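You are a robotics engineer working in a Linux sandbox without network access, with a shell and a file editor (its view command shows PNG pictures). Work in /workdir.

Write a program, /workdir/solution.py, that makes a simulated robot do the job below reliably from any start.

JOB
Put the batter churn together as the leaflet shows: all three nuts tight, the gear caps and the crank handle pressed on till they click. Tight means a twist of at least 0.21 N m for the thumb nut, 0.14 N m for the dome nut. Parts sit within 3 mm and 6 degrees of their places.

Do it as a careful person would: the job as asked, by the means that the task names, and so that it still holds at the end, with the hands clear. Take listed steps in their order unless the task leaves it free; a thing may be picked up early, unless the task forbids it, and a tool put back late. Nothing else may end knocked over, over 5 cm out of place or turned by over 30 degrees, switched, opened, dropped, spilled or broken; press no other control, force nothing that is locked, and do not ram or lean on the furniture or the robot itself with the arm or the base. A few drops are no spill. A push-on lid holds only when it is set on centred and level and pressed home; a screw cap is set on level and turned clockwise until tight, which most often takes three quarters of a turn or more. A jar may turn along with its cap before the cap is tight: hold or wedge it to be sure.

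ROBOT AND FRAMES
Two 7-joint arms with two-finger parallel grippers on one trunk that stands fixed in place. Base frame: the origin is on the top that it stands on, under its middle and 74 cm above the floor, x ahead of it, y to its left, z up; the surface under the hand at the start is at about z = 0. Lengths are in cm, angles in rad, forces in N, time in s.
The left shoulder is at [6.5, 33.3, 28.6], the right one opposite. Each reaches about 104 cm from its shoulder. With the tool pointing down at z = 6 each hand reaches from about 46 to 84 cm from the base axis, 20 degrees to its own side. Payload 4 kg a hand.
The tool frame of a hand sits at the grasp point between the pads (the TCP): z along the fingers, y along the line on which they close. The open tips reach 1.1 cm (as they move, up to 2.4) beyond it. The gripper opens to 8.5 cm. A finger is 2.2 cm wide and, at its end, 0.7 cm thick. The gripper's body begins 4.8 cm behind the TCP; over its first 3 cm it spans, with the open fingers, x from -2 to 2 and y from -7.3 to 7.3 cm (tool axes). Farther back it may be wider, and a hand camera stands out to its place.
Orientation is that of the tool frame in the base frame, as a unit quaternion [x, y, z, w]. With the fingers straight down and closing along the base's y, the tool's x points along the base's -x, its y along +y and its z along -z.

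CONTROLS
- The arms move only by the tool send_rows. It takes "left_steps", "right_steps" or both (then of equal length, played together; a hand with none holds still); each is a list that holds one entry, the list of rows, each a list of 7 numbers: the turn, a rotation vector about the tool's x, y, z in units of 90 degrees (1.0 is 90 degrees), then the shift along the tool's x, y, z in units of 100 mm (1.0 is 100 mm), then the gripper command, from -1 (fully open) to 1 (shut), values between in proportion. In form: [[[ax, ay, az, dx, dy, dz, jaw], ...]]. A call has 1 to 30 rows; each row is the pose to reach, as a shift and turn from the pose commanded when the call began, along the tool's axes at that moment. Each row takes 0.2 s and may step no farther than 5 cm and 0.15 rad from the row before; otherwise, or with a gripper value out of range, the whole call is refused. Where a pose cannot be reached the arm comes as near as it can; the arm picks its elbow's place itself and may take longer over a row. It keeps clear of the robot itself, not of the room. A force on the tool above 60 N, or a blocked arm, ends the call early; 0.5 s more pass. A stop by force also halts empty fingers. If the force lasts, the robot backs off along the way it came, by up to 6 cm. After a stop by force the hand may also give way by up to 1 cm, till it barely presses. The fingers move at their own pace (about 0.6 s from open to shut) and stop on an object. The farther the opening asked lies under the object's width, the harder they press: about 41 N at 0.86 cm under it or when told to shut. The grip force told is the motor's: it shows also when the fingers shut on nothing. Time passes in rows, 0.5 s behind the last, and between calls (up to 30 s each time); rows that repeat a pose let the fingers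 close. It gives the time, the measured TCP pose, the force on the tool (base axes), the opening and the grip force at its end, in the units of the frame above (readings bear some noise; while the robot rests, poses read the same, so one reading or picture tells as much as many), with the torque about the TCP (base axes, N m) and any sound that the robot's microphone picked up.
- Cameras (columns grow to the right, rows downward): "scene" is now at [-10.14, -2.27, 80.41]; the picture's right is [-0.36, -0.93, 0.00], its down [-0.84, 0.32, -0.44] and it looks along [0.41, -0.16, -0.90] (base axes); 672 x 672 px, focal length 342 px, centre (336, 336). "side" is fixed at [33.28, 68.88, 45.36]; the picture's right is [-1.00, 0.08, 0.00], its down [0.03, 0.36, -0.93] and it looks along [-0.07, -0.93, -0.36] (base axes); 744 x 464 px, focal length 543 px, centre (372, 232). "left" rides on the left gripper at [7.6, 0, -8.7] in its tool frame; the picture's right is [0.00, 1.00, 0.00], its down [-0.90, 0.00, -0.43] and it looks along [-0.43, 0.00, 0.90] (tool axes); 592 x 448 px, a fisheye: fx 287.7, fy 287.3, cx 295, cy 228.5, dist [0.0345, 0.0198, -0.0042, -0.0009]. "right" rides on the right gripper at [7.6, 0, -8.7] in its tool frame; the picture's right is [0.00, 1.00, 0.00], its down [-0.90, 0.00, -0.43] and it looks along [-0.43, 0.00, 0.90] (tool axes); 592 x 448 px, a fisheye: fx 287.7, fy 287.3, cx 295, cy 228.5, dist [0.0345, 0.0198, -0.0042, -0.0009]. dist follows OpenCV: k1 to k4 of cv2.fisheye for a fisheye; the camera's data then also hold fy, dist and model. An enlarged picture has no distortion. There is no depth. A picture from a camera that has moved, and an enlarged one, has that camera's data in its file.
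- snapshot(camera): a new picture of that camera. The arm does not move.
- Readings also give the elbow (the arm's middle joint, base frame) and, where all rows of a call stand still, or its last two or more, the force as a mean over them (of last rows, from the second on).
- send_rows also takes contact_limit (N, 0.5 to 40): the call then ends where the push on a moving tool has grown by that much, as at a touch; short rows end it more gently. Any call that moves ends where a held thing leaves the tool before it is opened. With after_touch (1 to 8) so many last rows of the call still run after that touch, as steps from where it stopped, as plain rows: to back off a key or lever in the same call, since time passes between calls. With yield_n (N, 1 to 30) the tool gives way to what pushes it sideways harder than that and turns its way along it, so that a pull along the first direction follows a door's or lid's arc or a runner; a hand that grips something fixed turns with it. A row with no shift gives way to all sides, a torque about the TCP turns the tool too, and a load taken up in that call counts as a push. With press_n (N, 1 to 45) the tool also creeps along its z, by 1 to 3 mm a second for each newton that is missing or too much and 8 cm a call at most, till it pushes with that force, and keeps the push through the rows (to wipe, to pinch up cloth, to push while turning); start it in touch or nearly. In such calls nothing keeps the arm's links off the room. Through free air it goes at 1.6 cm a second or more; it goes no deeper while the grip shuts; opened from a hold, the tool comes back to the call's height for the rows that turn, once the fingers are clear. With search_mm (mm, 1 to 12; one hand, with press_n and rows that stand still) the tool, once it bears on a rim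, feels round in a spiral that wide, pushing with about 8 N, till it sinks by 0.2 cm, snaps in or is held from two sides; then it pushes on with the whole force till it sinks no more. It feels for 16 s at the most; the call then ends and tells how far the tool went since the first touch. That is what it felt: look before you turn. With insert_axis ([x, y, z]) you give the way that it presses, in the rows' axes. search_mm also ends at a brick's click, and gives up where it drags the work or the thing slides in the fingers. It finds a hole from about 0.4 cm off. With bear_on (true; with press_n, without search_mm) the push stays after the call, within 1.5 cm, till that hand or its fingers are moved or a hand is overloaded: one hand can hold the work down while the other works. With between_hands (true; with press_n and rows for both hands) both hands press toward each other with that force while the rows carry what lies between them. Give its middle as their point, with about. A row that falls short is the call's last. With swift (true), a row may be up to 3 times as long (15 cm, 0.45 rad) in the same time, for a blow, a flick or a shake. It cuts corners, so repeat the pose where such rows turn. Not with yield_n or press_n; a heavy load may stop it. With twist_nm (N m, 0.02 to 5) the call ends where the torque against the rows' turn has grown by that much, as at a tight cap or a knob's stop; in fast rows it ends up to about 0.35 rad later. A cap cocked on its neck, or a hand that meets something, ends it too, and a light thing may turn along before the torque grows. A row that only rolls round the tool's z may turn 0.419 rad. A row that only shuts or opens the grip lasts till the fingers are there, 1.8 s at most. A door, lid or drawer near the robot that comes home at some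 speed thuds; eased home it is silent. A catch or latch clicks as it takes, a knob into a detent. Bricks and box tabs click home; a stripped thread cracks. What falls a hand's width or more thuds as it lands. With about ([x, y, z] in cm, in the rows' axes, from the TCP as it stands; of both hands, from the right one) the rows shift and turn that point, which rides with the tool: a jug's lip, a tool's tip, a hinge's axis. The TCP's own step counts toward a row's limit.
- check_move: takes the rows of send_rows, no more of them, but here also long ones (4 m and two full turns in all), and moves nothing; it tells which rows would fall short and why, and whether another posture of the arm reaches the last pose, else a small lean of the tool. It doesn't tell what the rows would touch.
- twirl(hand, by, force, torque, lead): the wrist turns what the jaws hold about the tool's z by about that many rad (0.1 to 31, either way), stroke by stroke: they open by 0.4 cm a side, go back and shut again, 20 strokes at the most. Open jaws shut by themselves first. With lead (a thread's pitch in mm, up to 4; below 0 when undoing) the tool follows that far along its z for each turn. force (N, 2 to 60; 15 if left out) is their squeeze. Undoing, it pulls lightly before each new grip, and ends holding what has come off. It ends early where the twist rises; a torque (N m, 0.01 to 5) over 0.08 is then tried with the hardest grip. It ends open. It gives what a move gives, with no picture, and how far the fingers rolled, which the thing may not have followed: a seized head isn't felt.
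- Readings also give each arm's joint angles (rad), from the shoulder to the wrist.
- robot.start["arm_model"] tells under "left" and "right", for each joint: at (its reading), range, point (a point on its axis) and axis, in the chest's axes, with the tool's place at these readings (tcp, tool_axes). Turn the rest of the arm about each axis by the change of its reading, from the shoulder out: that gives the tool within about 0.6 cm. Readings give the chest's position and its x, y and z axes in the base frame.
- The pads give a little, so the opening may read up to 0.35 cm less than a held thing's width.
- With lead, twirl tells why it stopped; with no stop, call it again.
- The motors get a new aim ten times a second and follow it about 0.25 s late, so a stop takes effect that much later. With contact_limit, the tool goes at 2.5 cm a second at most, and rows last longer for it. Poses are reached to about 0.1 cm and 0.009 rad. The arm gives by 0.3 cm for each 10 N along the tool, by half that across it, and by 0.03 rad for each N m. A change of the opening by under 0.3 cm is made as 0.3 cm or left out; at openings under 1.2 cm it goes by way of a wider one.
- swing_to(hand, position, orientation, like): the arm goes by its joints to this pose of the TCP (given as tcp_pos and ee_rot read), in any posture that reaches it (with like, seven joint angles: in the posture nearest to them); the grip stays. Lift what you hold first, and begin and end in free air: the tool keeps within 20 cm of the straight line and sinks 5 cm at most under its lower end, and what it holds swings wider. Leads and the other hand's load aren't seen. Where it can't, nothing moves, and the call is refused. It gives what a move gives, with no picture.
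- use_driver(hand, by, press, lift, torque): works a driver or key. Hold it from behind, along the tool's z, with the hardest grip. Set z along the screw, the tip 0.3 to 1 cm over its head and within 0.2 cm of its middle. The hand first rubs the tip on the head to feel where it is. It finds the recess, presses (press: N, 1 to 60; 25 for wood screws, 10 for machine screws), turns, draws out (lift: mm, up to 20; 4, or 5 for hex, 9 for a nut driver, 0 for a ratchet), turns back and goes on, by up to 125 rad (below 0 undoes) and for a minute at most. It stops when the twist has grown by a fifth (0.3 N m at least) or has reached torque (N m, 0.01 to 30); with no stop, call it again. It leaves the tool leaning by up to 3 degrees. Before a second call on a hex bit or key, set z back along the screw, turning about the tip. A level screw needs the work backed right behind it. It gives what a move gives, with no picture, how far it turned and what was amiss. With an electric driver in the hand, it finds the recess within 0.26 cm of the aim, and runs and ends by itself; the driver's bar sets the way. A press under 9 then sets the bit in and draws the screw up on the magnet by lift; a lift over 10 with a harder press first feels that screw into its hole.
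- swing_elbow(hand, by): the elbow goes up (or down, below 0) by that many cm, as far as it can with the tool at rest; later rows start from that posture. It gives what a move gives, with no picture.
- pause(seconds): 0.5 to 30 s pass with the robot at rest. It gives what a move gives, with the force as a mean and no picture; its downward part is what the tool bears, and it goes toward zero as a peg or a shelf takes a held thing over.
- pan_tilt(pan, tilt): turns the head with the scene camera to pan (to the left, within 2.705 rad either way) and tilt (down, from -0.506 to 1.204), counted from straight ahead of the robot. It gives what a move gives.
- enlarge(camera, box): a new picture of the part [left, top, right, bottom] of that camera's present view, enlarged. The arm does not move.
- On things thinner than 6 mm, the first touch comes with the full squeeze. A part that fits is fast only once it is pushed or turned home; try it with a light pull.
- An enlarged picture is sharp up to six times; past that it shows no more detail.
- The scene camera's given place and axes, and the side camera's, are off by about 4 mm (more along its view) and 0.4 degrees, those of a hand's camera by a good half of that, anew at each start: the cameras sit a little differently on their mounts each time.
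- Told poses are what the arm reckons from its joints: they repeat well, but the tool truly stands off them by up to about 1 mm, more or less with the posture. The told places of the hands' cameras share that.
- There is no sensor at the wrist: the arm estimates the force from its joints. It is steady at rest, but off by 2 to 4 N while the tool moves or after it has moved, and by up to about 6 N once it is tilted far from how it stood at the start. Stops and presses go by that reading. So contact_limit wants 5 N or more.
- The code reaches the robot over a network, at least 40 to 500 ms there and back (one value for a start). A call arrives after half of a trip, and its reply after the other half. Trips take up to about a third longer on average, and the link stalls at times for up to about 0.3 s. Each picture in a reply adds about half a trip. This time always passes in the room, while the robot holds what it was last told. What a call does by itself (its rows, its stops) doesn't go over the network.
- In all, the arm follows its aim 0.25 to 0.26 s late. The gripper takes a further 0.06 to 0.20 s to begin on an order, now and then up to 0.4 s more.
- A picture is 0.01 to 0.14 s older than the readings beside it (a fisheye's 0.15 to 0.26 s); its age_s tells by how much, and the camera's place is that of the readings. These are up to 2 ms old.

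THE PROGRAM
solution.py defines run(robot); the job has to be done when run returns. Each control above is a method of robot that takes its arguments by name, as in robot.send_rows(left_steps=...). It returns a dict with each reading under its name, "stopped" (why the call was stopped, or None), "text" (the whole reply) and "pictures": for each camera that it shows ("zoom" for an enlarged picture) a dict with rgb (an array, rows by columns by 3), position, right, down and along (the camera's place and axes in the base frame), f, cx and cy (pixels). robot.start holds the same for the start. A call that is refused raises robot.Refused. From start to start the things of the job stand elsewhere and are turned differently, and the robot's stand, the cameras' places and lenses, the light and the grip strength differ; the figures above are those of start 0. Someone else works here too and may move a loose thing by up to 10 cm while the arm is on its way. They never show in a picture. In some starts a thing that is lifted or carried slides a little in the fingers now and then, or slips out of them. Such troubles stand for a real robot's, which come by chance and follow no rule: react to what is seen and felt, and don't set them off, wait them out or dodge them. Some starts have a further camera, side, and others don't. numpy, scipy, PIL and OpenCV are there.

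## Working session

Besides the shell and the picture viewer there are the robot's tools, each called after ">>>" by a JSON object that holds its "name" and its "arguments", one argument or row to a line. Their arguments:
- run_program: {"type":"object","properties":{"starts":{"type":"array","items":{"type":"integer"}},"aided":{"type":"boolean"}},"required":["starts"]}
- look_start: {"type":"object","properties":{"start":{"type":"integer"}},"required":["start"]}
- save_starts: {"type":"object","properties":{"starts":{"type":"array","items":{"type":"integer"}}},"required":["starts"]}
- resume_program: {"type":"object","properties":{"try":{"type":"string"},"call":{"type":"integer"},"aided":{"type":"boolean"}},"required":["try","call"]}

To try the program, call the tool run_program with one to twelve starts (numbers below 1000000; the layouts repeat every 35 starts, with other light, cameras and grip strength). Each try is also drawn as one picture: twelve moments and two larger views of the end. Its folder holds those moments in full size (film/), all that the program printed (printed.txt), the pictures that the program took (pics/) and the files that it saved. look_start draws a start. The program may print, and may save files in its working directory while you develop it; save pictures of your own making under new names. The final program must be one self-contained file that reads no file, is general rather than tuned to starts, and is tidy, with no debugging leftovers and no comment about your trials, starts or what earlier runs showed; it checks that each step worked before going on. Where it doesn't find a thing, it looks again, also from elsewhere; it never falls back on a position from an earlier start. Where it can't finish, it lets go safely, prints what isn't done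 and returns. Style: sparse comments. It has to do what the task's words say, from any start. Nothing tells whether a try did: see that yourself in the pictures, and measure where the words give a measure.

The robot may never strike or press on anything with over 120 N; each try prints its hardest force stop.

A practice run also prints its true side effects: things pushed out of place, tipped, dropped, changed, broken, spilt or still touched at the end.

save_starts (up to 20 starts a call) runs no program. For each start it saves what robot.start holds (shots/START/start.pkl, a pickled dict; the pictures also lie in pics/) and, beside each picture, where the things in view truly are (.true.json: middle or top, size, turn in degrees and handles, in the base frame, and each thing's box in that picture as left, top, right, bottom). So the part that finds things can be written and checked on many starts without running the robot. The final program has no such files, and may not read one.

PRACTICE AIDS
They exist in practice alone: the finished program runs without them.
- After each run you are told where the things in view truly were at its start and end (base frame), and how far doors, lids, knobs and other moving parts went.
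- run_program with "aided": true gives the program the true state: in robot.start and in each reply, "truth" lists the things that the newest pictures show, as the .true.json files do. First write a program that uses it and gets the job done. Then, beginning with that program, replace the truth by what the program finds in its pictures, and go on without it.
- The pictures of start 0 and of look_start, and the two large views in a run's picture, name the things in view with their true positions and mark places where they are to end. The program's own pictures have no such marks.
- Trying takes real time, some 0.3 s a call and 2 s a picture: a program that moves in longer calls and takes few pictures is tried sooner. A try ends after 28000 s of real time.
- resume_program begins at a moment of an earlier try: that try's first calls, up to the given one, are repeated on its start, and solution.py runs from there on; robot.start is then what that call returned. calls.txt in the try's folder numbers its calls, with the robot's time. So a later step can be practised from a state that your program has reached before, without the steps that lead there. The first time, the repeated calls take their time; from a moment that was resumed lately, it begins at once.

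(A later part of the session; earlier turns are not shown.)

```bash
cd /workdir && cat src/e_world.py src/d_arm.py
```

```text
# ---------------------------------------------------------------- things

FLAT = (0.5, 0.5, 0.1, 0.004, 0.004, 0.2)
LOOSE = (0.5, 0.5, 0.5, 0.2, 0.2, 0.2)
UPRIGHT_LEANS = (0, 0.15, 0.3, 0.45, 0.6, -0.2, -0.4)


def pinch(width, lowest, lean=0.0):
    """The tool's pose on an upright part, closing along y, with the pads ending at a height."""
    side = 1 if lean >= 0 else -1
    return (shift(-side * (1.1 - 1.15 * abs(lean)), 0, lowest) @ DOWN @ turn(Y, lean)
            @ shift(side * 1.1, 0, -tip_reach(width)))


def turns(count, period=2 * PI):
    return [turn(UP, k * period / count) for k in range(count)]


class Kind:
    """What a thing looks like and how it is held.

    patch: its colour, the middle of that colour and the patch's half sizes. folds: its symmetry about z, 0 if round.
    spots: (x, y, z, radius) of what is worth a close look. hold: the width between the pads and their lowest z.
    """

    def __init__(self, name, shape, patch, folds=0, count=1, spots=None, hold=None, leans=UPRIGHT_LEANS,
                 sides=(np.eye(4),), twins=(), rests=(np.eye(4),), outline=None, spread=FLAT, keyed=True):
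        self.name, self.shape, self.folds, self.count, self.twins = name, shape, folds, count, twins
        self.colour, self.mark, self.size = patch[0], np.array(patch[1], float), patch[2:]
        self.rests, self.rest, self.outline, self.spread = rests, rests[0], outline or shape, spread
        low, high = shape.cloud.min(0), shape.cloud.max(0)
        self.top, self.middle = high[2], (low + high) / 2
        self.radius = np.linalg.norm(shape.cloud - self.middle, axis=1).max()
        self.spots = np.array(spots or [(*self.middle, self.radius + 0.8)], float)
        self.width, self.lowest = hold or (0, 0)
        self.leans, self.sides = leans, sides
        self.keys = folds if keyed else 0
        self.symmetries = turns(self.keys or 24)


def tipped(tilt, height):
    return shift(z=height) @ turn(Y, tilt)


FOOT = Kind("foot", foot_shape(), ("red", (0, 0, 1.2), 13, 7.5), 2, spots=[(x, 0, 11.3, 2.2) for x in (POST_X, -POST_X)])
TRAY = Kind("tray", tray_shape(), ("grey", (0, 0, 0.4), 14.5, 8.3), 2)
RACK = Kind("rack", rack_shape(), ("wood", (0, 0, 4), 12, 2.7), 1)
LEAFLET = Kind("leaflet", leaflet_shape(), ("grey", (0, 0, 0), 15, 21), 1)
BOWL = Kind("bowl", bowl_shape(), ("grey", (0, 0, 5), 8, 7.9), hold=(0.3, 5.2),
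            sides=[shift(0, 7.82, 6.3) @ turn(X, -0.12) @ shift(z=-6.3)])
BRIDGE = Kind("bridge", bridge_shape(), ("red", (0, 0, 0), 12.5, 2.7), 2, hold=(0.8, 2.4), sides=turns(12, PI),
              spots=[(9.2, 0, 0, 4.2), (-9.2, 0, 0, 4.2), (0, 0, 2.5, 5.5)], spread=LOOSE,
              rests=[shift(z=z) @ turn(X, roll) for z, roll in ((1.2, 0), (3, 0), (3, 0.3), (3, -0.3), (3, 0.55), (3, -0.55))])
THUMB_NUT = Kind("thumb nut", thumb_nut_shape(), ("brass", (0, 0, 0.9), 1.3, 1.3), count=2, hold=(2.76, 0.2),
                 twins=turns(4, PI / 12))
WIPER = Kind("wiper", wiper_shape(), ("green", (0, 0, 1.2), 1.1, 1.1), 2, 2, hold=(1.6, 0.25), rests=[shift(z=8.0)],
             spread=(0.5, 0.5, 0.2, 0.03, 0.03, 0.2))
BEATER = Kind("beater", beater_shape() + peg_shape() + cage_shape(), ("white", (0, 0, -0.1), 1.4, 1.4), 4, 2, hold=(0.7, 1.25),
              leans=(0, -0.25, 0.25, -0.5, -0.65, -0.8, -0.95), twins=turns(9, PI / 2), outline=beater_shape(),
              spread=LOOSE, keyed=False,
              rests=[tipped(1.52, 1.9), tipped(1.2, 4.4), tipped(0.89, 6.6), tipped(0.1, 9.4)])
SMALL_GEAR = Kind("small gear", small_gear_shape(), ("white", (0, 0, 1.6), 1.2, 1.2), 4, 2, hold=(2.35, 0.3),
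                  sides=turns(8, PI / 2), twins=turns(4, PI / 2))
CAP = Kind("gear cap", cap_shape(), ("black", (0, 0, 0.7), 0.9, 0.9), count=2, hold=(1.6, 0.2))
LARGE_GEAR = Kind("large gear", large_gear_shape(), ("white", (0, 0, 2), 2.1, 2.1), 4, hold=(1.48, 3.5),
                  twins=turns(LARGE_TEETH))
CRANK = Kind("crank arm", crank_shape(), ("red", (3, 0, 0.8), 3.8, 1.3), 1, hold=(3.0, 0.15), sides=turns(2))
DOME_NUT = Kind("dome nut", dome_nut_shape(), ("white", (0, 0, 1.4), 1.2, 1.2), hold=(2.5, 0.2))
HANDLE = Kind("crank handle", handle_shape(), ("black", (0, 0, 2), 1.3, 1.3), hold=(2.45, 1.2))
LARGE = (FOOT, TRAY, BRIDGE, BOWL)
SMALL = (WIPER, CRANK, THUMB_NUT, LARGE_GEAR, SMALL_GEAR, HANDLE, CAP, DOME_NUT, BEATER)


class Thing:
    def __init__(self, kind, pose, score=1.0):
        self.kind, self.pose, self.score, self.fitted = kind, pose, score, False

    @property
    def body(self):
        return self.kind.shape.moved(self.pose)

    @property
    def middle(self):
        return apply(self.pose, self.kind.middle)


class Seat:
    """A part's place on another thing, or on the table.

    entry: how far above that place the part first meets it. spots: where to look, from that place.
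    ways: the turns in which it may go there. play: how far above that place it counts as home.
    """

    def __init__(self, host, offset, entry=0.0, spots=(), marks=None, ways=(np.eye(4),), play=0.3, clicks=False):
        self.host, self.offset, self.entry, self.ways, self.play, self.clicks = host, offset, entry, ways, play, clicks
        self.spots = np.array(spots, float)
        self.marks = marks or host and host.kind.shape.moved(inverse(offset))

    @property
    def pose(self):
        return self.host.pose @ self.offset if self.host else self.offset


def recognise(kind, views, poses, reach, step, cover):
    """The best fit of a kind of thing near any of the poses."""
    fit = locate(kind.outline, views, poses, lattice(reach, step), step, kind.spread, cover)
    if kind.twins and fit.score > 0.15:
        twins = scan(kind.shape, views, [fit.pose @ twin for twin in kind.twins], np.zeros((1, 3)), 0.05, cover)
        fit = max((Fit(kind.shape, views, pose, kind.spread, 0.2, cover) for pose in twins), key=lambda fit: fit.score)
    return fit


def spun(kind, views, pose, spread, cover):
    """The best fit of a thing that is about in place but may have turned."""
    fit = Fit(kind.shape, views, pose, spread, 0.3, cover)
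    if kind.folds and kind in SMALL:
        poses = [fit.pose @ turn(UP, yaw) for yaw in np.arange(-PI / kind.folds, PI / kind.folds, 0.065)]
        fit = max(fit, locate(kind.shape, views, poses, lattice(0.08, 0.04), 0.04, spread, cover, 5), key=lambda fit: fit.score)
    return fit


class Scene:
    """Where the things and the walls are."""
    SURE, LIKELY = 0.55, 0.4

    def __init__(self):
        self.things = []
        self.clutter = MAST.cloud[:1]
        self.right_wall = None

    def all(self, kind):
        return [thing for thing in self.things if thing.kind is kind]

    def one(self, kind):
        return next(iter(self.all(kind)), None)

    def loose(self, kind):
        return [thing for thing in self.all(kind) if not thing.fitted]

    def missing(self, kinds=LARGE + SMALL):
        return [kind for kind in kinds if len(self.all(kind)) < kind.count]

    @property
    def walls(self):
        """The x of the far wall, against which the leaflet stands, and the y of the right one."""
        leaflet = self.one(LEAFLET)
        return (leaflet.pose[0, 3] + LEAFLET_DEPTH if leaflet else 66.0), self.right_wall or -42.0

    def floor(self, point):
        tray = self.one(TRAY)
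        return TRAY_TOP if tray and (abs(apply(inverse(tray.pose), point)[:2]) < TRAY.size).all() else 0.0

    def points(self, without):
        return np.concatenate([MAST.cloud[:1]] + [apply(thing.pose, thing.kind.shape.cloud)
                                                for thing in self.things if thing not in without])

    def cover(self, without=(), near=None):
        things = [thing for thing in self.things if thing not in without]
        if near is not None:
            things = [thing for thing in things if apart(thing.middle, near) < thing.kind.radius + 14]
        cover = Shape()
        cover.solids = [planes for thing in things for planes in thing.body.solids]
        return cover

    def note(self, kind, fit):
        """Takes in a find, unless better ones already account for its place or its kind."""
        found = Thing(kind, fit.pose, fit.score)
        rivals = [thing for thing in self.things if not thing.fitted and np.linalg.norm(thing.middle - found.middle) < 2.0]
        if not rivals and len(self.all(kind)) >= kind.count:
            rivals = [min(self.all(kind), key=lambda thing: thing.score + thing.fitted)]
        if fit.score > self.LIKELY and all(thing.score < fit.score and not thing.fitted for thing in rivals):
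            self.things = [thing for thing in self.things if thing not in rivals]
            if len(self.all(kind)) < kind.count:
                self.things.append(found)

    def unexplained(self, chart):
        """The cells of a map that lie on the table and show no thing already known for sure."""
        far, right = self.walls
        points = chart.POINTS[::2, ::2]
        known = self.cover([thing for thing in self.things if thing.score < self.SURE and thing.kind in SMALL or thing.kind is RACK])
        free = ~known.hides(points.reshape(-1, 3) * (1, 1, 0.6), chart.view.eye, -0.3).reshape(points.shape[:2])
        free &= (points[..., 0] < far + 3) & (points[..., 1] > (self.right_wall or -88) + 0.5)
        free &= points[..., 1] < (right + 119 if self.right_wall else 88)
        return cv2.resize(free.astype(np.uint8), chart.valid.shape[::-1], interpolation=cv2.INTER_NEAREST) > 0

    def guesses(self, kind, patch, eye):
        """Poses in which a kind of thing would show as this patch."""
        if kind.size[0] > 1.5 * kind.size[1]:
            yaws = [yaw_of(patch) + k * PI + swing for k in range(2 // kind.folds) for swing in (-0.06, 0, 0.06)]
        elif kind is BEATER:
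            yaws = np.arange(24) * PI / 12
        else:
            yaws = np.arange(0, 2 * PI / kind.folds, 0.2) if kind.folds else [0.0]
        poses, sight = [], patch[:3, 3] - eye
        for rest, yaw in itertools.product(kind.rests, yaws):
            pose = upright((0, 0, self.floor(patch[:3, 3]) * (kind in SMALL and kind is not WIPER)), yaw) @ rest
            mark = apply(pose, kind.mark)
            poses.append(frame(eye + sight * (mark[2] - eye[2]) / sight[2] - mark) @ pose)
        return poses

    def find_large(self, chart, views):
        self.right_wall = self.right_wall or chart.right_edge()
        leaflet = self.one(LEAFLET)
        if not leaflet or leaflet.score < self.SURE:
            poses = [upright((51, y, 0), yaw) for y in range(-40, 41, 10) for yaw in (-0.08, -0.04, 0, 0.04, 0.08)]
            fit = locate(LEAFLET.shape, views, poses, lattice(7, 0.7), 0.7, FLAT, keep=5)
            if fit.count > 55:
                self.note(LEAFLET, fit)
        for kind in LARGE:
            for thing in self.all(kind):
                if not thing.fitted and len(views) > 1:
                    fit = recognise(kind, views, [thing.pose], 0.8, 0.4, self.cover([thing]))
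                    thing.pose = fit.pose if fit.score > self.LIKELY else thing.pose
            if not self.all(kind):
                for patch in chart.patches(kind.colour, *kind.size, self.unexplained(chart))[:3]:
                    fit = recognise(kind, views, self.guesses(kind, patch, chart.view.eye), 2.5, 0.5, self.cover())
                    dbg('  large', kind.name, patch[:2, 3], round(fit.score, 2), fit.count)
                    if fit.count > 45:
                        self.note(kind, fit)
        if self.loose(BRIDGE) and len(self.clutter) == 1:
            around = lattice(16, 2)
            self.clutter = around[np.linalg.norm(around, axis=1) < 16.5] + self.one(BRIDGE).middle * (1, 1, 0)

    def find_small(self, chart, hand):
        view, close_ups = chart.view, []
        chart.tray = (abs(apply(inverse(self.one(TRAY).pose), chart.POINTS)[..., :2]) < np.add(TRAY.size, 0.2)).all(-1)
        for kind in SMALL:
            if sum(thing.score > self.SURE for thing in self.all(kind)) == kind.count:
                continue
            for patch in chart.patches(kind.colour, *kind.size, self.unexplained(chart))[:kind.count + 7]:
                if np.linalg.norm(patch[:3, 3] - view.eye) > 68:
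                    continue
                ball = patch[:3, 3] + kind.radius * np.r_[np.eye(3), -np.eye(3)] * (1, 1, 0)
                close_up = next((other for other in close_ups if other.shows(ball).all()), None)
                if close_up is None:
                    close_up = hand.look(patch[:3, 3], kind.radius + 3)
                    close_ups.append(close_up)
                cover = self.cover([thing for thing in self.things if thing.kind in SMALL], patch[:3, 3])
                fit = recognise(kind, [close_up], self.guesses(kind, patch, view.eye), 1.0, 0.25, cover)
                dbg('  small', kind.name, patch[:2, 3], round(fit.score, 2), fit.count)
                self.note(kind, fit)
                if sum(thing.score > self.SURE for thing in self.all(kind)) == kind.count:
                    break
            if kind is WIPER and not self.one(RACK):
                poses = [upright(wiper.pose[:3, 3] * (1, 1, 0), yaw_of(wiper.pose) + flip + swing) @ shift(-slot)
                         for wiper in self.all(WIPER) for flip in (0, PI) for swing in (-0.1, 0, 0.1) for slot in (4.85, 10.35)]
                if poses:
                    self.note(RACK, recognise(RACK, [view], poses, 1.0, 0.5, self.cover()))

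# ---------------------------------------------------------------- arms

MAST = mast_shape()


def box_distance(points, low, high):
    beyond = np.maximum(low - points, points - high)
    return np.linalg.norm(np.maximum(beyond, 0), axis=-1) + np.minimum(beyond.max(-1), 0)


def link_distance(points, a, b):
    share = np.clip((points - a) @ (b - a) / ((b - a) @ (b - a)), 0, 1)
    return np.linalg.norm(points - a - share[:, None] * (b - a), axis=1)


class Linkage:
    """An arm as shoulder, elbow and wrist joints, sized from the robot's own model of it."""

    def __init__(self, model, chest):
        pose, points, axes = np.eye(4), [], []
        for at, point, axis in zip(model["at"], model["point"], model["axis"]):
            points.append(apply(pose, point) + chest)
            axes.append(pose[:3, :3] @ axis)
            pose = pose @ frame(point) @ turn(unit(np.array(axis)), -at) @ frame(-np.array(point))
        self.shoulder = np.r_[points[0][:2], points[1][2]]
        self.lengths = np.diff([points[1][2], points[3][2], points[5][2], (apply(pose, model["tcp"]) + chest)[2]])
        self.signs = np.round(np.sum(axes, axis=1))
        self.low, self.high = np.array(model["range"]).T

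    def forward(self, joints):
        """The tool's pose, the elbow and the wrist."""
        a, pose, stops = joints * self.signs, frame(self.shoulder), []
        for k, length in enumerate(self.lengths):
            pose = pose @ turn(UP, a[2 * k]) @ turn(Y, a[2 * k + 1]) @ shift(z=length)
            stops.append(pose[:3, 3])
        return pose @ turn(UP, a[6] + PI), stops[0], stops[1]

    def solve(self, tool, roll_margin=0.2):
        """The elbow-up joint angles for a tool pose, or None."""
        upper, lower, last = self.lengths
        wrist = tool[:3, 3] - last * tool[:3, 2] - self.shoulder
        span = np.linalg.norm(wrist)
        if not 15 < span < upper + lower - 1:
            return None
        swing = np.arctan2(wrist[1], wrist[0])
        lean = np.arctan2(np.hypot(*wrist[:2]), wrist[2]) - np.arccos((upper ** 2 + span ** 2 - lower ** 2) / (2 * upper * span))
        bend = PI - np.arccos((upper ** 2 + lower ** 2 - span ** 2) / (2 * upper * lower))
        rest = turn(Y, -lean - bend) @ turn(UP, -swing) @ tool @ turn(UP, PI)
        spin = np.arctan2(rest[1, 2], rest[0, 2]) if np.hypot(rest[0, 2], rest[1, 2]) > 0.02 else 0.0
        spin = wrap(spin, PI) if abs(spin) > 2.2 else spin
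        rest = turn(UP, -spin) @ rest
        nod = np.arctan2(rest[0, 2], rest[2, 2])
        joints = np.array([swing, lean, 0, bend, spin, nod, yaw_of(turn(Y, -nod) @ rest)]) * self.signs
        margin = np.array([0.8, 0.1, 0, 0.06, 0.3, 0.08, roll_margin])
        if lean < -0.6 or (joints < self.low + margin).any() or (joints > self.high - margin).any():
            return None
        return joints

    def links(self, joints):
        """Capsules (end, end, radius) round the arm from its base to the gripper."""
        tool, elbow, wrist = self.forward(joints)
        return [(self.shoulder * (1, 1, 0), self.shoulder - 8 * UP, 5.0), (self.shoulder, elbow, 6.0),
                (elbow, wrist, 5.2), (wrist, tool[:3, 3] - 17 * tool[:3, 2], 4.6)]

    def shape(self, joints, count=5):
        """The first links of the arm; the fifth is the gripper."""
        shape = Shape(0.8)
        for link in self.links(joints)[:count]:
            shape.tube(*link)
        if count == 5:
            shape = shape + Shape(0.8).slab(oblong(8, 7.3), -16, 2.4, (2, 0)).moved(self.forward(joints)[0])
        return shape


class Hand:
    def __init__(self, robot, side, readings):
        self.robot, self.side, self.readings = robot, side, readings
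        self.other = None
        self.linkage = Linkage(robot.start["arm_model"][side], np.array(robot.start["chest position"]))
        self.lens = View(robot.start["pictures"][side], np.eye(4), MOUNT, 0)
        self.lens.screen = Shape()
        self.mount = MOUNT
        self.aim = self.pose
        self.jaw, self.spread = -1.0, 8.5
        self.load = None
        self.grip = None
        self.heard = ""
        self.still = False

    def read(self, name):
        return np.array(self.readings[f"{self.side}_{name}"], float)

    @property
    def pose(self):
        return frame(self.read("tcp_pos"), Rotation.from_quat(self.read("ee_rot")).as_matrix())

    @property
    def joints(self):
        return self.read("joint angles")

    @property
    def opening(self):
        return float(self.read("grip_width"))

    @property
    def load_points(self):
        return None if self.load is None else apply(self.grip, self.load.kind.shape.cloud)

    @property
    def clicked(self):
        return "snap" in self.heard or "click" in self.heard

    def call(self, control, aim=None, **arguments):
        """Uses a control. The pose that the arm aims for is tracked, as it stops a little off it at random."""
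        reply = getattr(self.robot, control)(**arguments)
        self.readings.update(reply)
        self.heard += reply["text"]
        self.still = False
        off = np.ones(6) if aim is None or reply["stopped"] else six_of(inverse(aim) @ self.pose)
        self.aim = aim if np.linalg.norm(off[:3]) < 0.3 and np.linalg.norm(off[3:]) < 0.03 else self.pose
        if self.load and self.opening < 0.5 * self.load.kind.width:
            thing, self.load = self.load, None
            thing.pose = self.pose @ self.grip
            raise Lost(thing, "has slipped out of the fingers")
        return reply

    def rows(self, steps, **options):
        rows = [[*(step[3:] / (PI / 2)), *(step[:3] / 10), self.jaw] for step in np.array(steps, float)]
        aim = None if "press_n" in options else self.aim @ twist(steps[-1])
        return self.call("send_rows", aim, **{self.side + "_steps": [np.array(rows).tolist()]}, **options)

    def move(self, target, pace=2.5, **options):
        """Goes straight to a pose, by pace cm a row; with a contact limit, returns whether that ended it."""
        while True:
            way = six_of(inverse(self.aim) @ target)
            count = int(max(np.linalg.norm(way[:3]) / pace, np.linalg.norm(way[3:]) / 0.1)) + 1
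            before = self.pose
            stopped = self.rows([way * (k + 1) / count for k in range(min(count, 30))], **options)["stopped"]
            if stopped and not options:
                raise Trouble("the hand was stopped on its way")
            if stopped or count <= 30 or np.allclose(before, self.pose, atol=0.05):
                return bool(stopped)

    def settle(self, target, within=0.04):
        """Comes down to a pose till it is met finely."""
        for _ in range(4):
            way = [six_of(inverse(self.aim) @ shift(*offset) @ target) for offset in ((0.15, 0.15, 0.4), (0, 0, 0.3), (0, 0, 0))]
            self.rows([way[0], way[0], way[1], way[1], way[2]])
            miss = (self.pose[:3, 3] - target[:3, 3]) * (1, 1, 0)
            dbg('   #settle', (self.pose[:3, 3] - target[:3, 3]) * 10, six_of(inverse(self.pose) @ target)[3:] * 1000)
            if np.linalg.norm(miss) < within:
                break
            self.aim = frame(0.35 * miss) @ self.aim

    def swing(self, target, joints):
        try:
            reply = self.call("swing_to", target, hand=self.side, position=target[:3, 3].tolist(), like=joints.tolist(),
                              orientation=Rotation.from_matrix(target[:3, :3]).as_quat().tolist())
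        except self.robot.Refused:
            return False
        if reply["stopped"] or np.linalg.norm(self.pose[:3, 3] - target[:3, 3]) > 1:
            raise Trouble("the arm was stopped on its way")
        return True

    def open(self, width):
        self.jaw, self.spread = float(np.clip(1 - width / 4.25, -1, 1)), width or self.spread
        self.rows([np.zeros(6)])

    def rest(self):
        if not self.still:
            self.call("pause", self.aim, seconds=0.5)
            self.still = True

    def glance(self):
        self.rest()
        picture = self.robot.snapshot(camera=self.side)["pictures"][self.side]
        arms = self.linkage.shape(self.joints, 2) + self.other.linkage.shape(self.other.joints) + MAST
        return View(picture, self.pose, self.mount, self.opening, arms)

    def look(self, point, radius):
        """A picture of that much round a point, enlarged as far as it goes."""
        self.rest()
        local = apply(inverse(self.pose @ self.mount), point)
        half = max(48, self.lens.focal[0] * np.arctan(radius / np.linalg.norm(local)))
        if half > 100 and half + np.linalg.norm(self.lens.pixels(local) - self.lens.centre) > 200:
            return self.glance()
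        middle = np.clip(self.lens.pixels(local), half, self.lens.size - half)
        box = [int(edge) for edge in (*(middle - half), *(middle + half))]
        picture = self.robot.enlarge(camera=self.side, box=box)["pictures"]["zoom"]
        return View(picture, self.pose, self.mount, self.opening)

    def inspect(self, pose, spots):
        """Close looks at those spots of a thing that are in view."""
        points = apply(pose, spots[:, :3])
        seen = self.lens.shows(apply(MOUNT @ inverse(self.pose @ self.mount), points), 10)
        return [self.look(point, radius) for point, radius in zip(points[seen], spots[seen, 3])]
```

```bash
cd /workdir && cat src/b_shapes.py src/a_geometry.py
```

```text
# ---------------------------------------------------------------- shapes

# How a face differs from what lies beside it, as a direction in log RGB.
ANY = (0, 0, 0)
LIGHT = (0.58, 0.58, 0.58)
DARK = (-0.58, -0.58, -0.58)
RED = (0.8, -0.6, -0.2)
GREEN = (-0.9, 0.7, 0.2)
BRASS = (0.4, 0.4, -0.8)
PALE = (-0.7, 0.2, 0.7)
UNSEEN = (np.nan,) * 3


def ring(radius, count=24):
    angles = np.arange(count) * 2 * PI / count
    return radius * np.column_stack([np.cos(angles), np.sin(angles)])


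def oblong(half_x, half_y, corner=0.0):
    if not corner:
        return np.array([(1, 1), (-1, 1), (-1, -1), (1, -1)]) * (half_x, half_y)
    return np.array([oblong(half_x - corner, half_y - corner)[k] + corner * heading((k + j / 4) * PI / 2)[:2]
                     for k in range(4) for j in range(5)])


def toothed(root, tip, count):
    steps = ((-0.29, root), (-0.16, tip), (0.16, tip), (0.29, root))
    return np.array([radius * heading((k + part) * 2 * PI / count)[:2] for k in range(count) for part, radius in steps])


def lifted(outline, z, at=(0, 0)):
    return np.column_stack([outline + at, np.full(len(outline), float(z))])


class Shape:
    """A rigid thing as edges to look for, convex solids that hide edges, and points to keep clear of.

    An edge row holds a point, its tangent, the normals of its two faces, and
    its contrast as an outline and as a crease.
    """

    def __init__(self, spacing=0.25):
        self.spacing = spacing
        self.edges = np.zeros((0, 6, 3))
        self.cloud = np.zeros((0, 3))
        self.cones = []
        self.solids = []

    def edge(self, a, b, face, other, outline=ANY, crease=ANY):
        count = max(1, int(np.linalg.norm(b - a) / self.spacing))
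        rows = [(a + (b - a) * (k + 1) / (count + 1), unit(b - a), face, other, outline, crease) for k in range(count)]
        self.edges = np.concatenate([self.edges, np.array(rows, float)])
        return self

    def rim(self, outline, z, at=(0, 0), tones=(ANY, ANY), hole=False, under=False, slope=0.0):
        corners = lifted(outline, z, at)
        for a, b in zip(corners, np.roll(corners, -1, 0)):
            side = unit(np.cross(b - a, UP)) * (-1 if hole else 1)
            self.edge(a, b, -UP if under else UP, unit(side + slope * UP), *tones)
        return self

    def circle(self, radius, z, at=(0, 0), **options):
        count = int(np.clip(2 * PI * radius / self.spacing, 16, 72))
        return self.rim(ring(radius / np.cos(PI / count), count), z, at, **options)

    def solid(self, corners):
        hull = ConvexHull(corners)
        self.solids.append(np.unique(hull.equations.round(4), axis=0))
        points = []
        for a, b, c in corners[hull.simplices]:
            n = int(max(np.linalg.norm(b - a), np.linalg.norm(c - a), np.linalg.norm(c - b)) / (3 * self.spacing)) + 1
            i, j = np.triu_indices(n + 1)
            points.append(a + np.outer(i, b - a) / n + np.outer(n - j, c - a) / n)
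        points = np.concatenate(points)
        keep = np.unique(np.round(points / (2 * self.spacing)), axis=0, return_index=True)[1]
        self.cloud = np.concatenate([self.cloud, points[keep]])
        return self

    def slab(self, outline, z0, z1, at=(0, 0)):
        return self.solid(np.concatenate([lifted(outline, z0, at), lifted(outline, z1, at)]))

    def tube(self, a, b, radius):
        length = np.linalg.norm(np.subtract(b, a))
        rings = [lifted(ring(share * radius, 10), z) for share, z in
                 ((0.6, -0.9 * radius), (1.03, -0.3 * radius), (1.03, length + 0.3 * radius), (0.6, length + 0.9 * radius))]
        return self.solid(apply(along(a, np.subtract(b, a), (1, 0.3, 0.1)), np.concatenate(rings)))

    def prism(self, outline, z0, z1, at=(0, 0), tone=ANY, crease=LIGHT, base=True, uprights=False):
        self.slab(outline, z0, z1, at).rim(outline, z1, at, (tone, crease))
        if base:
            self.rim(outline, z0, at, (tone, UNSEEN), under=True)
        if uprights:
            low = lifted(outline, z0, at)
            sides = unit(np.cross(np.roll(low, -1, 0) - low, UP))
            for corner, face, other in zip(low, sides, np.roll(sides, 1, 0)):
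                self.edge(corner, corner + (z1 - z0) * UP, face, other, tone, UNSEEN)
        return self

    def rod(self, a, b, r0, r1, tone=ANY):
        self.cones.append((np.array(a, float), np.array(b, float), r0, r1, tone))
        return self

    def cone(self, z0, z1, r0, r1=None, at=(0, 0), tone=ANY, top=LIGHT, base=True, sides=True):
        r1 = r0 if r1 is None else r1
        slope = (r0 - r1) / (z1 - z0)
        self.solid(np.concatenate([lifted(ring(r0, 16), z0, at), lifted(ring(r1, 16), z1, at)]))
        if sides:
            self.rod((*at, z0), (*at, z1), r0, r1, tone)
        if top is not None:
            self.circle(r1, z1, at, tones=(tone, top), slope=slope)
        if base:
            self.circle(r0, z0, at, tones=(tone, ANY), under=True, slope=slope)
        return self

    def moved(self, pose):
        copy = Shape(self.spacing)
        copy.edges = self.edges.copy()
        copy.edges[:, 0] = apply(pose, self.edges[:, 0])
        copy.edges[:, 1:4] = self.edges[:, 1:4] @ pose[:3, :3].T
        copy.cloud = apply(pose, self.cloud)
        copy.cones = [(apply(pose, a), apply(pose, b), *rest) for a, b, *rest in self.cones]
        copy.solids = [planes @ inverse(pose) for planes in self.solids]
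        return copy

    def __add__(self, other):
        both = Shape(self.spacing)
        both.edges = np.concatenate([self.edges, other.edges])
        both.cloud = np.concatenate([self.cloud, other.cloud])
        both.cones, both.solids = self.cones + other.cones, self.solids + other.solids
        return both

    def hides(self, points, eye, inset=0.03):
        hidden = np.zeros(len(points), bool)
        for planes in self.solids:
            depth = points @ planes[:, :3].T + planes[:, 3] + inset
            rate = (eye - points) @ planes[:, :3].T
            cross = -depth / np.where(abs(rate) < 1e-9, 1e-9, rate)
            enter = np.where(rate <= -1e-9, cross, 0).max(1)
            leave = np.where(rate > -1e-9, cross, 1).min(1)
            hidden |= enter < leave
        return hidden

    def seen_from(self, eye):
        """Rows of point, tangent, outward direction and contrast for the edges that show."""
        point, tangent, face, other, outline, crease = self.edges.transpose(1, 0, 2)
        sight = unit(eye - point)
        first, second = (face * sight).sum(1), (other * sight).sum(1)
        both = ((first > 0) & (second > 0))[:, None]
        tone = np.where(both & (second > 0.06)[:, None], crease, outline)
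        rows = [np.stack([point, tangent, np.where(both, other, face + other), tone], 1)[(first > 0) | (second > 0)]]
        for a, b, r0, r1, tone in self.cones:
            length, axis = np.linalg.norm(b - a), unit(b - a)
            rise = (eye - a) @ axis
            across = eye - a - rise * axis
            cosine = (r0 + (r1 - r0) * rise / length) / (np.linalg.norm(across) + 1e-9)
            if abs(cosine) > 0.95:
                continue
            count = max(1, int(length / self.spacing))
            for sign in (1, -1):
                out = cosine * unit(across) + sign * np.sqrt(1 - cosine ** 2) * np.cross(axis, unit(across))
                start, run = a + r0 * out, b - a + (r1 - r0) * out
                rows.append(np.array([(start + run * (k + 1) / (count + 1), unit(run), out, tone) for k in range(count)]))
        rows = np.concatenate(rows)
        rows = rows[~np.isnan(rows[:, 3, 0])]
        return rows[~self.hides(rows[:, 0], eye)]


# Places on the foot, and on the bridge as counted from the middle of its top.
POST_X, FOOT_TOP, BOWL_Z, BRIDGE_TOP, STUD_TOP = 10.8, 1.2, 1.4, 11.4, 12.5
BEATER_X, SLOT_X, GEAR_Z, CAP_Z, CRANK_Z, DOME_Z, PIN_TOP = 3.4, 6.3, 0.7, 2.5, 4.1, 5.3, 6.2
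CRANK_REACH, CRANK_THICK = 5.75, 1.1
SMALL_TEETH, LARGE_TEETH = 16, 29
TRAY_TOP, LEAFLET_DEPTH = 0.4, 21.0


def pin_shape(radius, length, chamfer):
    shape = Shape(0.1).cone(0, length - 1.3 * chamfer, radius, top=None, base=False)
    return shape.cone(length - 1.3 * chamfer, length, radius, radius - chamfer, top=ANY, base=False, sides=False)


def stud_shape():
    return pin_shape(0.4, STUD_TOP - BRIDGE_TOP, 0.1)


def spindle_tip_shape():
    return pin_shape(0.3, PIN_TOP - DOME_Z, 0.1)


def foot_shape():
    shape = Shape(0.6).prism(oblong(13, 7.5, 2.5), 0, FOOT_TOP, tone=RED, crease=UNSEEN, base=False)
    for x in (POST_X, -POST_X):
        post = Shape(0.15).circle(1.0, 10.2, (x, 0), tones=(PALE, PALE)).slab(ring(0.4, 8), 10.2, STUD_TOP - 0.1, (x, 0))
        shape = shape + post.circle(0.3, STUD_TOP, (x, 0)) + Shape(0.3).slab(ring(1.0, 16), FOOT_TOP, 10.2, (x, 0))
    return shape


def bowl_shape():
    shape = Shape(0.5).circle(8.24, 7.6, slope=-9).circle(5.84, 0.22, tones=(ANY, ANY)).slab(ring(6.0, 16), 0, 0.1)
    for k, wall in itertools.product(range(16), (((6.0, 0.05), (6.1, 0), (7.3, 2), (7.4, 2)), ((7.3, 2), (7.4, 2), (8.0, 7.5), (8.2, 7.5)))):
        shape.solid(np.array([r * heading((k + side) * PI / 8) + z * UP for side in (0, 1) for r, z in wall]))
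    return shape


def bridge_shape():
    shape = Shape(0.7).prism(oblong(12.5, 2.7, 1.3), -1.2, 0, tone=RED, crease=UNSEEN)
    fine = Shape(0.25).cone(0, GEAR_Z, 0.9, tone=PALE, top=PALE, base=False, sides=False)
    fine.slab(ring(0.4, 12), GEAR_Z, DOME_Z).slab(ring(0.3, 8), DOME_Z, PIN_TOP - 0.1).circle(0.2, PIN_TOP)
    for sign in (1, -1):
        fine.circle(0.475, 0, (sign * POST_X, 0), tones=(ANY, LIGHT), hole=True)
        fine.circle(1.65, 0, (sign * BEATER_X, 0), tones=(RED, LIGHT), hole=True)
        fine.rim(oblong(0.76, 0.28), 0, (sign * SLOT_X, 0), (ANY, LIGHT), hole=True)
    return fine + shape


def thumb_nut_shape():
    knurl = ring(1, 48) * np.tile((1.39, 1.3), 24)[:, None]
    shape = Shape(0.1).rim(knurl, 1.12, tones=(BRASS, UNSEEN)).rim(knurl, 0.02, tones=(BRASS, UNSEEN), under=True)
    return shape.circle(0.43, 1.2, tones=(ANY, LIGHT), hole=True) + Shape(0.2).slab(ring(1.32, 16), 0, 1.2)


def wiper_shape():
    head = Shape(0.2).prism(oblong(0.87, 0.79, 0.2), 0.05, 1.92, tone=GREEN, crease=UNSEEN, uprights=True)
    blade = Shape(0.3).prism(oblong(0.6, 0.2), -6.9, 0.1, tone=GREEN, crease=UNSEEN, base=False, uprights=True)
    return head + blade + Shape(0.05).slab(oblong(0.5, 0.15), -7.4, -7.3).rim(oblong(0.5, 0.15), -7.4, tones=(GREEN, UNSEEN), under=True)


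def beater_shape():
    shape = Shape(0.22).cone(0, 0.7, 1.9, top=ANY).cone(-0.95, 0, 1.6, top=None, base=False)
    shape.cone(-1.2, -0.95, 1.43, 1.6, top=None).cone(-3.3, -1.2, 0.25, top=None, base=False)
    shape.prism(oblong(0.335, 0.335), 0.7, CAP_Z, crease=UNSEEN, base=False, uprights=True)
    return shape.cone(CAP_Z, 3.1, 0.28, top=None, base=False).cone(3.1, 3.2, 0.28, 0.21, top=ANY, base=False, sides=False)


def peg_shape():
    shape = Shape(0.07).rim(oblong(0.315, 0.315), CAP_Z, tones=(LIGHT, LIGHT)).rim(oblong(0.355, 0.355), CAP_Z, tones=(DARK, UNSEEN))
    return shape.rim(oblong(0.35, 0.35), 0.7, tones=(DARK, UNSEEN), under=True)


def cage_shape():
    shape = Shape(0.4)
    wire = ((0.3, -3.3), (1.35, -4.9), (1.35, -7.5), (0.85, -8.5), (0, -8.75))
    for k in range(4):
        bends = [r * heading(k * PI / 2) + z * UP for r, z in wire]
        for a, b in zip(bends[:3], bends[1:]):
            shape.rod(a, b, 0.08, 0.08)
        shape.cloud = np.concatenate([shape.cloud, bends])
    return shape


def small_gear_shape():
    shape = Shape(0.1).rim(oblong(0.4, 0.4), 1.8, tones=(LIGHT, LIGHT), hole=True)
    shape.rim(toothed(1.11, 1.28, SMALL_TEETH), 1.8, tones=(ANY, LIGHT))
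    return shape + Shape(0.2).slab(ring(1.12, 16), 0, 1.8)


def large_gear_shape():
    shape = Shape(0.2).slab(ring(2.1, 20), 0, 1.4).rim(toothed(2.09, 2.26, LARGE_TEETH), 1.4, tones=(ANY, LIGHT))
    shape.cone(1.4, 3.4, 1.25, top=ANY, base=False).prism(oblong(0.74, 0.74), 3.4, 4.5, base=False)
    return shape + Shape(0.12).circle(0.44, 4.5, tones=(LIGHT, LIGHT), hole=True)


def cap_shape():
    shape = Shape(0.15).cone(0, 1.0, 0.8, tone=DARK, top=UNSEEN)
    return shape.cone(1.0, 1.3, 0.8, 0.5, tone=DARK, base=False)


def crank_shape():
    half = [(6.7, 0.35), (6.05, 0.9), (0.8, 1.5), (-0.8, 1.5), (-1.5, 0.8)]
    outline = np.array(half + [(x, -y) for x, y in half[::-1]])
    shape = Shape(0.25).prism(outline, 0, CRANK_THICK, tone=RED, crease=UNSEEN)
    shape.slab(ring(0.33, 12), CRANK_THICK, 2.4, (CRANK_REACH, 0)).circle(0.27, 2.5, (CRANK_REACH, 0))
    return shape + Shape(0.15).rim(oblong(0.8, 0.8), CRANK_THICK, tones=(RED, LIGHT), hole=True)


def dome_nut_shape():
    return Shape(0.2).cone(0, 1.2, 1.25, top=ANY).cone(1.2, 1.8, 1.25, 0.8, top=ANY, base=False)


def handle_shape():
    shape = Shape(0.2).cone(0, 1.7, 0.9, 1.05, tone=DARK, top=None).cone(1.7, 2.55, 1.05, 1.24, tone=DARK, top=UNSEEN, base=False)
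    return shape.cone(2.55, 3.3, 1.24, 1.11, tone=DARK, base=False).slab(ring(0.4, 8), 3.3, 3.6)


def tray_shape():
    shape = Shape(0.7).rim(oblong(14.5, 8.3, 1.0), 0.8, tones=(PALE, PALE))
    shape.cloud = shape.edges[:, 0] * (0.99, 0.98, 1.15)
    return shape


def rack_shape():
    shape = Shape(0.3).slab(oblong(12, 2.75), 0, 4.0) + Shape(1.0).rim(oblong(12, 2.75), 4.0)
    for x in (-9.4, -2.2):
        shape.circle(1.6, 4.0, (x, 0), tones=(LIGHT, LIGHT), hole=True)
    return shape


def leaflet_shape():
    corners = np.array([(0, 21.2, 0.1), (0, -21.2, 0.1), (15.4, -21.2, 26.9), (15.4, 21.2, 26.9)])
    shape, face = Shape(0.6), unit(np.array([-26.8, 0, 15.4]))
    shape.solid(np.r_[corners, corners[2:] + 3 * X, corners[:2] + LEAFLET_DEPTH * X])
    for a, b in ((corners[0], corners[1]), (corners[1], corners[1:3].mean(0)), (corners[::3].mean(0), corners[0])):
        shape.edge(a, b, face, unit(np.cross(face, a - b)), PALE, PALE)
    return shape


def mast_shape():
    shape = Shape(0.8).slab(ring(5.8, 12), 0, 9).slab(oblong(8, 2.8), 8.5, 12.5)
    return shape.tube((-0.6, 0, 13), (-16.5, 0, 73), 2.5).tube((-16, 0, 77), (-13, 0, 85), 8)
"""Assembles the batter churn with two arms and their hand cameras. Lengths in cm, angles in rad."""
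import collections
import contextlib
import itertools

import cv2
import numpy as np
from scipy.sparse.csgraph import dijkstra
from scipy.spatial import ConvexHull, cKDTree
from scipy.spatial.transform import Rotation

PI = np.pi
X, Y, UP = np.eye(3)


class Trouble(Exception):
    """A step did not work out."""


class Lost(Trouble):
    """A thing has to be looked for."""

    def __init__(self, thing, how):
        super().__init__(f"the {thing.kind.name} {how}")
        self.thing = thing


# ---------------------------------------------------------------- poses

def wrap(angle, period=2 * PI):
    return (angle + period / 2) % period - period / 2


def unit(v):
    return v / (np.linalg.norm(v, axis=-1, keepdims=True) + 1e-12)


def frame(position=(0, 0, 0), axes=None):
    pose = np.eye(4)
    pose[:3, 3] = position
    if axes is not None:
        pose[:3, :3] = axes
    return pose


def shift(x=0.0, y=0.0, z=0.0):
    return frame((x, y, z))


def turn(axis, angle):
    return frame(axes=cv2.Rodrigues(np.asarray(axis, float) * angle)[0])


def twist(six):
    return frame(six[:3], cv2.Rodrigues(np.array(six[3:6], float))[0])


def six_of(pose):
    return np.r_[pose[:3, 3], Rotation.from_matrix(pose[:3, :3]).as_rotvec()]


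def inverse(pose):
    return frame(-pose[:3, :3].T @ pose[:3, 3], pose[:3, :3].T)


def apply(pose, points):
    return np.asarray(points, float) @ pose[:3, :3].T + pose[:3, 3]


def upright(position, yaw=0.0):
    return frame(position) @ turn(UP, yaw)


def along(position, z_axis, x_hint):
    z = unit(np.asarray(z_axis, float))
    y = unit(np.cross(z, x_hint))
    return frame(position, np.column_stack([np.cross(y, z), y, z]))


def yaw_of(pose):
    return np.arctan2(pose[1, 0], pose[0, 0])


def tilt_of(pose):
    return np.arccos(np.clip(pose[2, 2], -1, 1))


def heading(angle):
    return np.array([np.cos(angle), np.sin(angle), 0.0])


def apart(a, b):
    return np.linalg.norm(np.asarray(a)[:2] - np.asarray(b)[:2])


DOWN = frame(axes=np.diag([1.0, -1.0, -1.0]))
```

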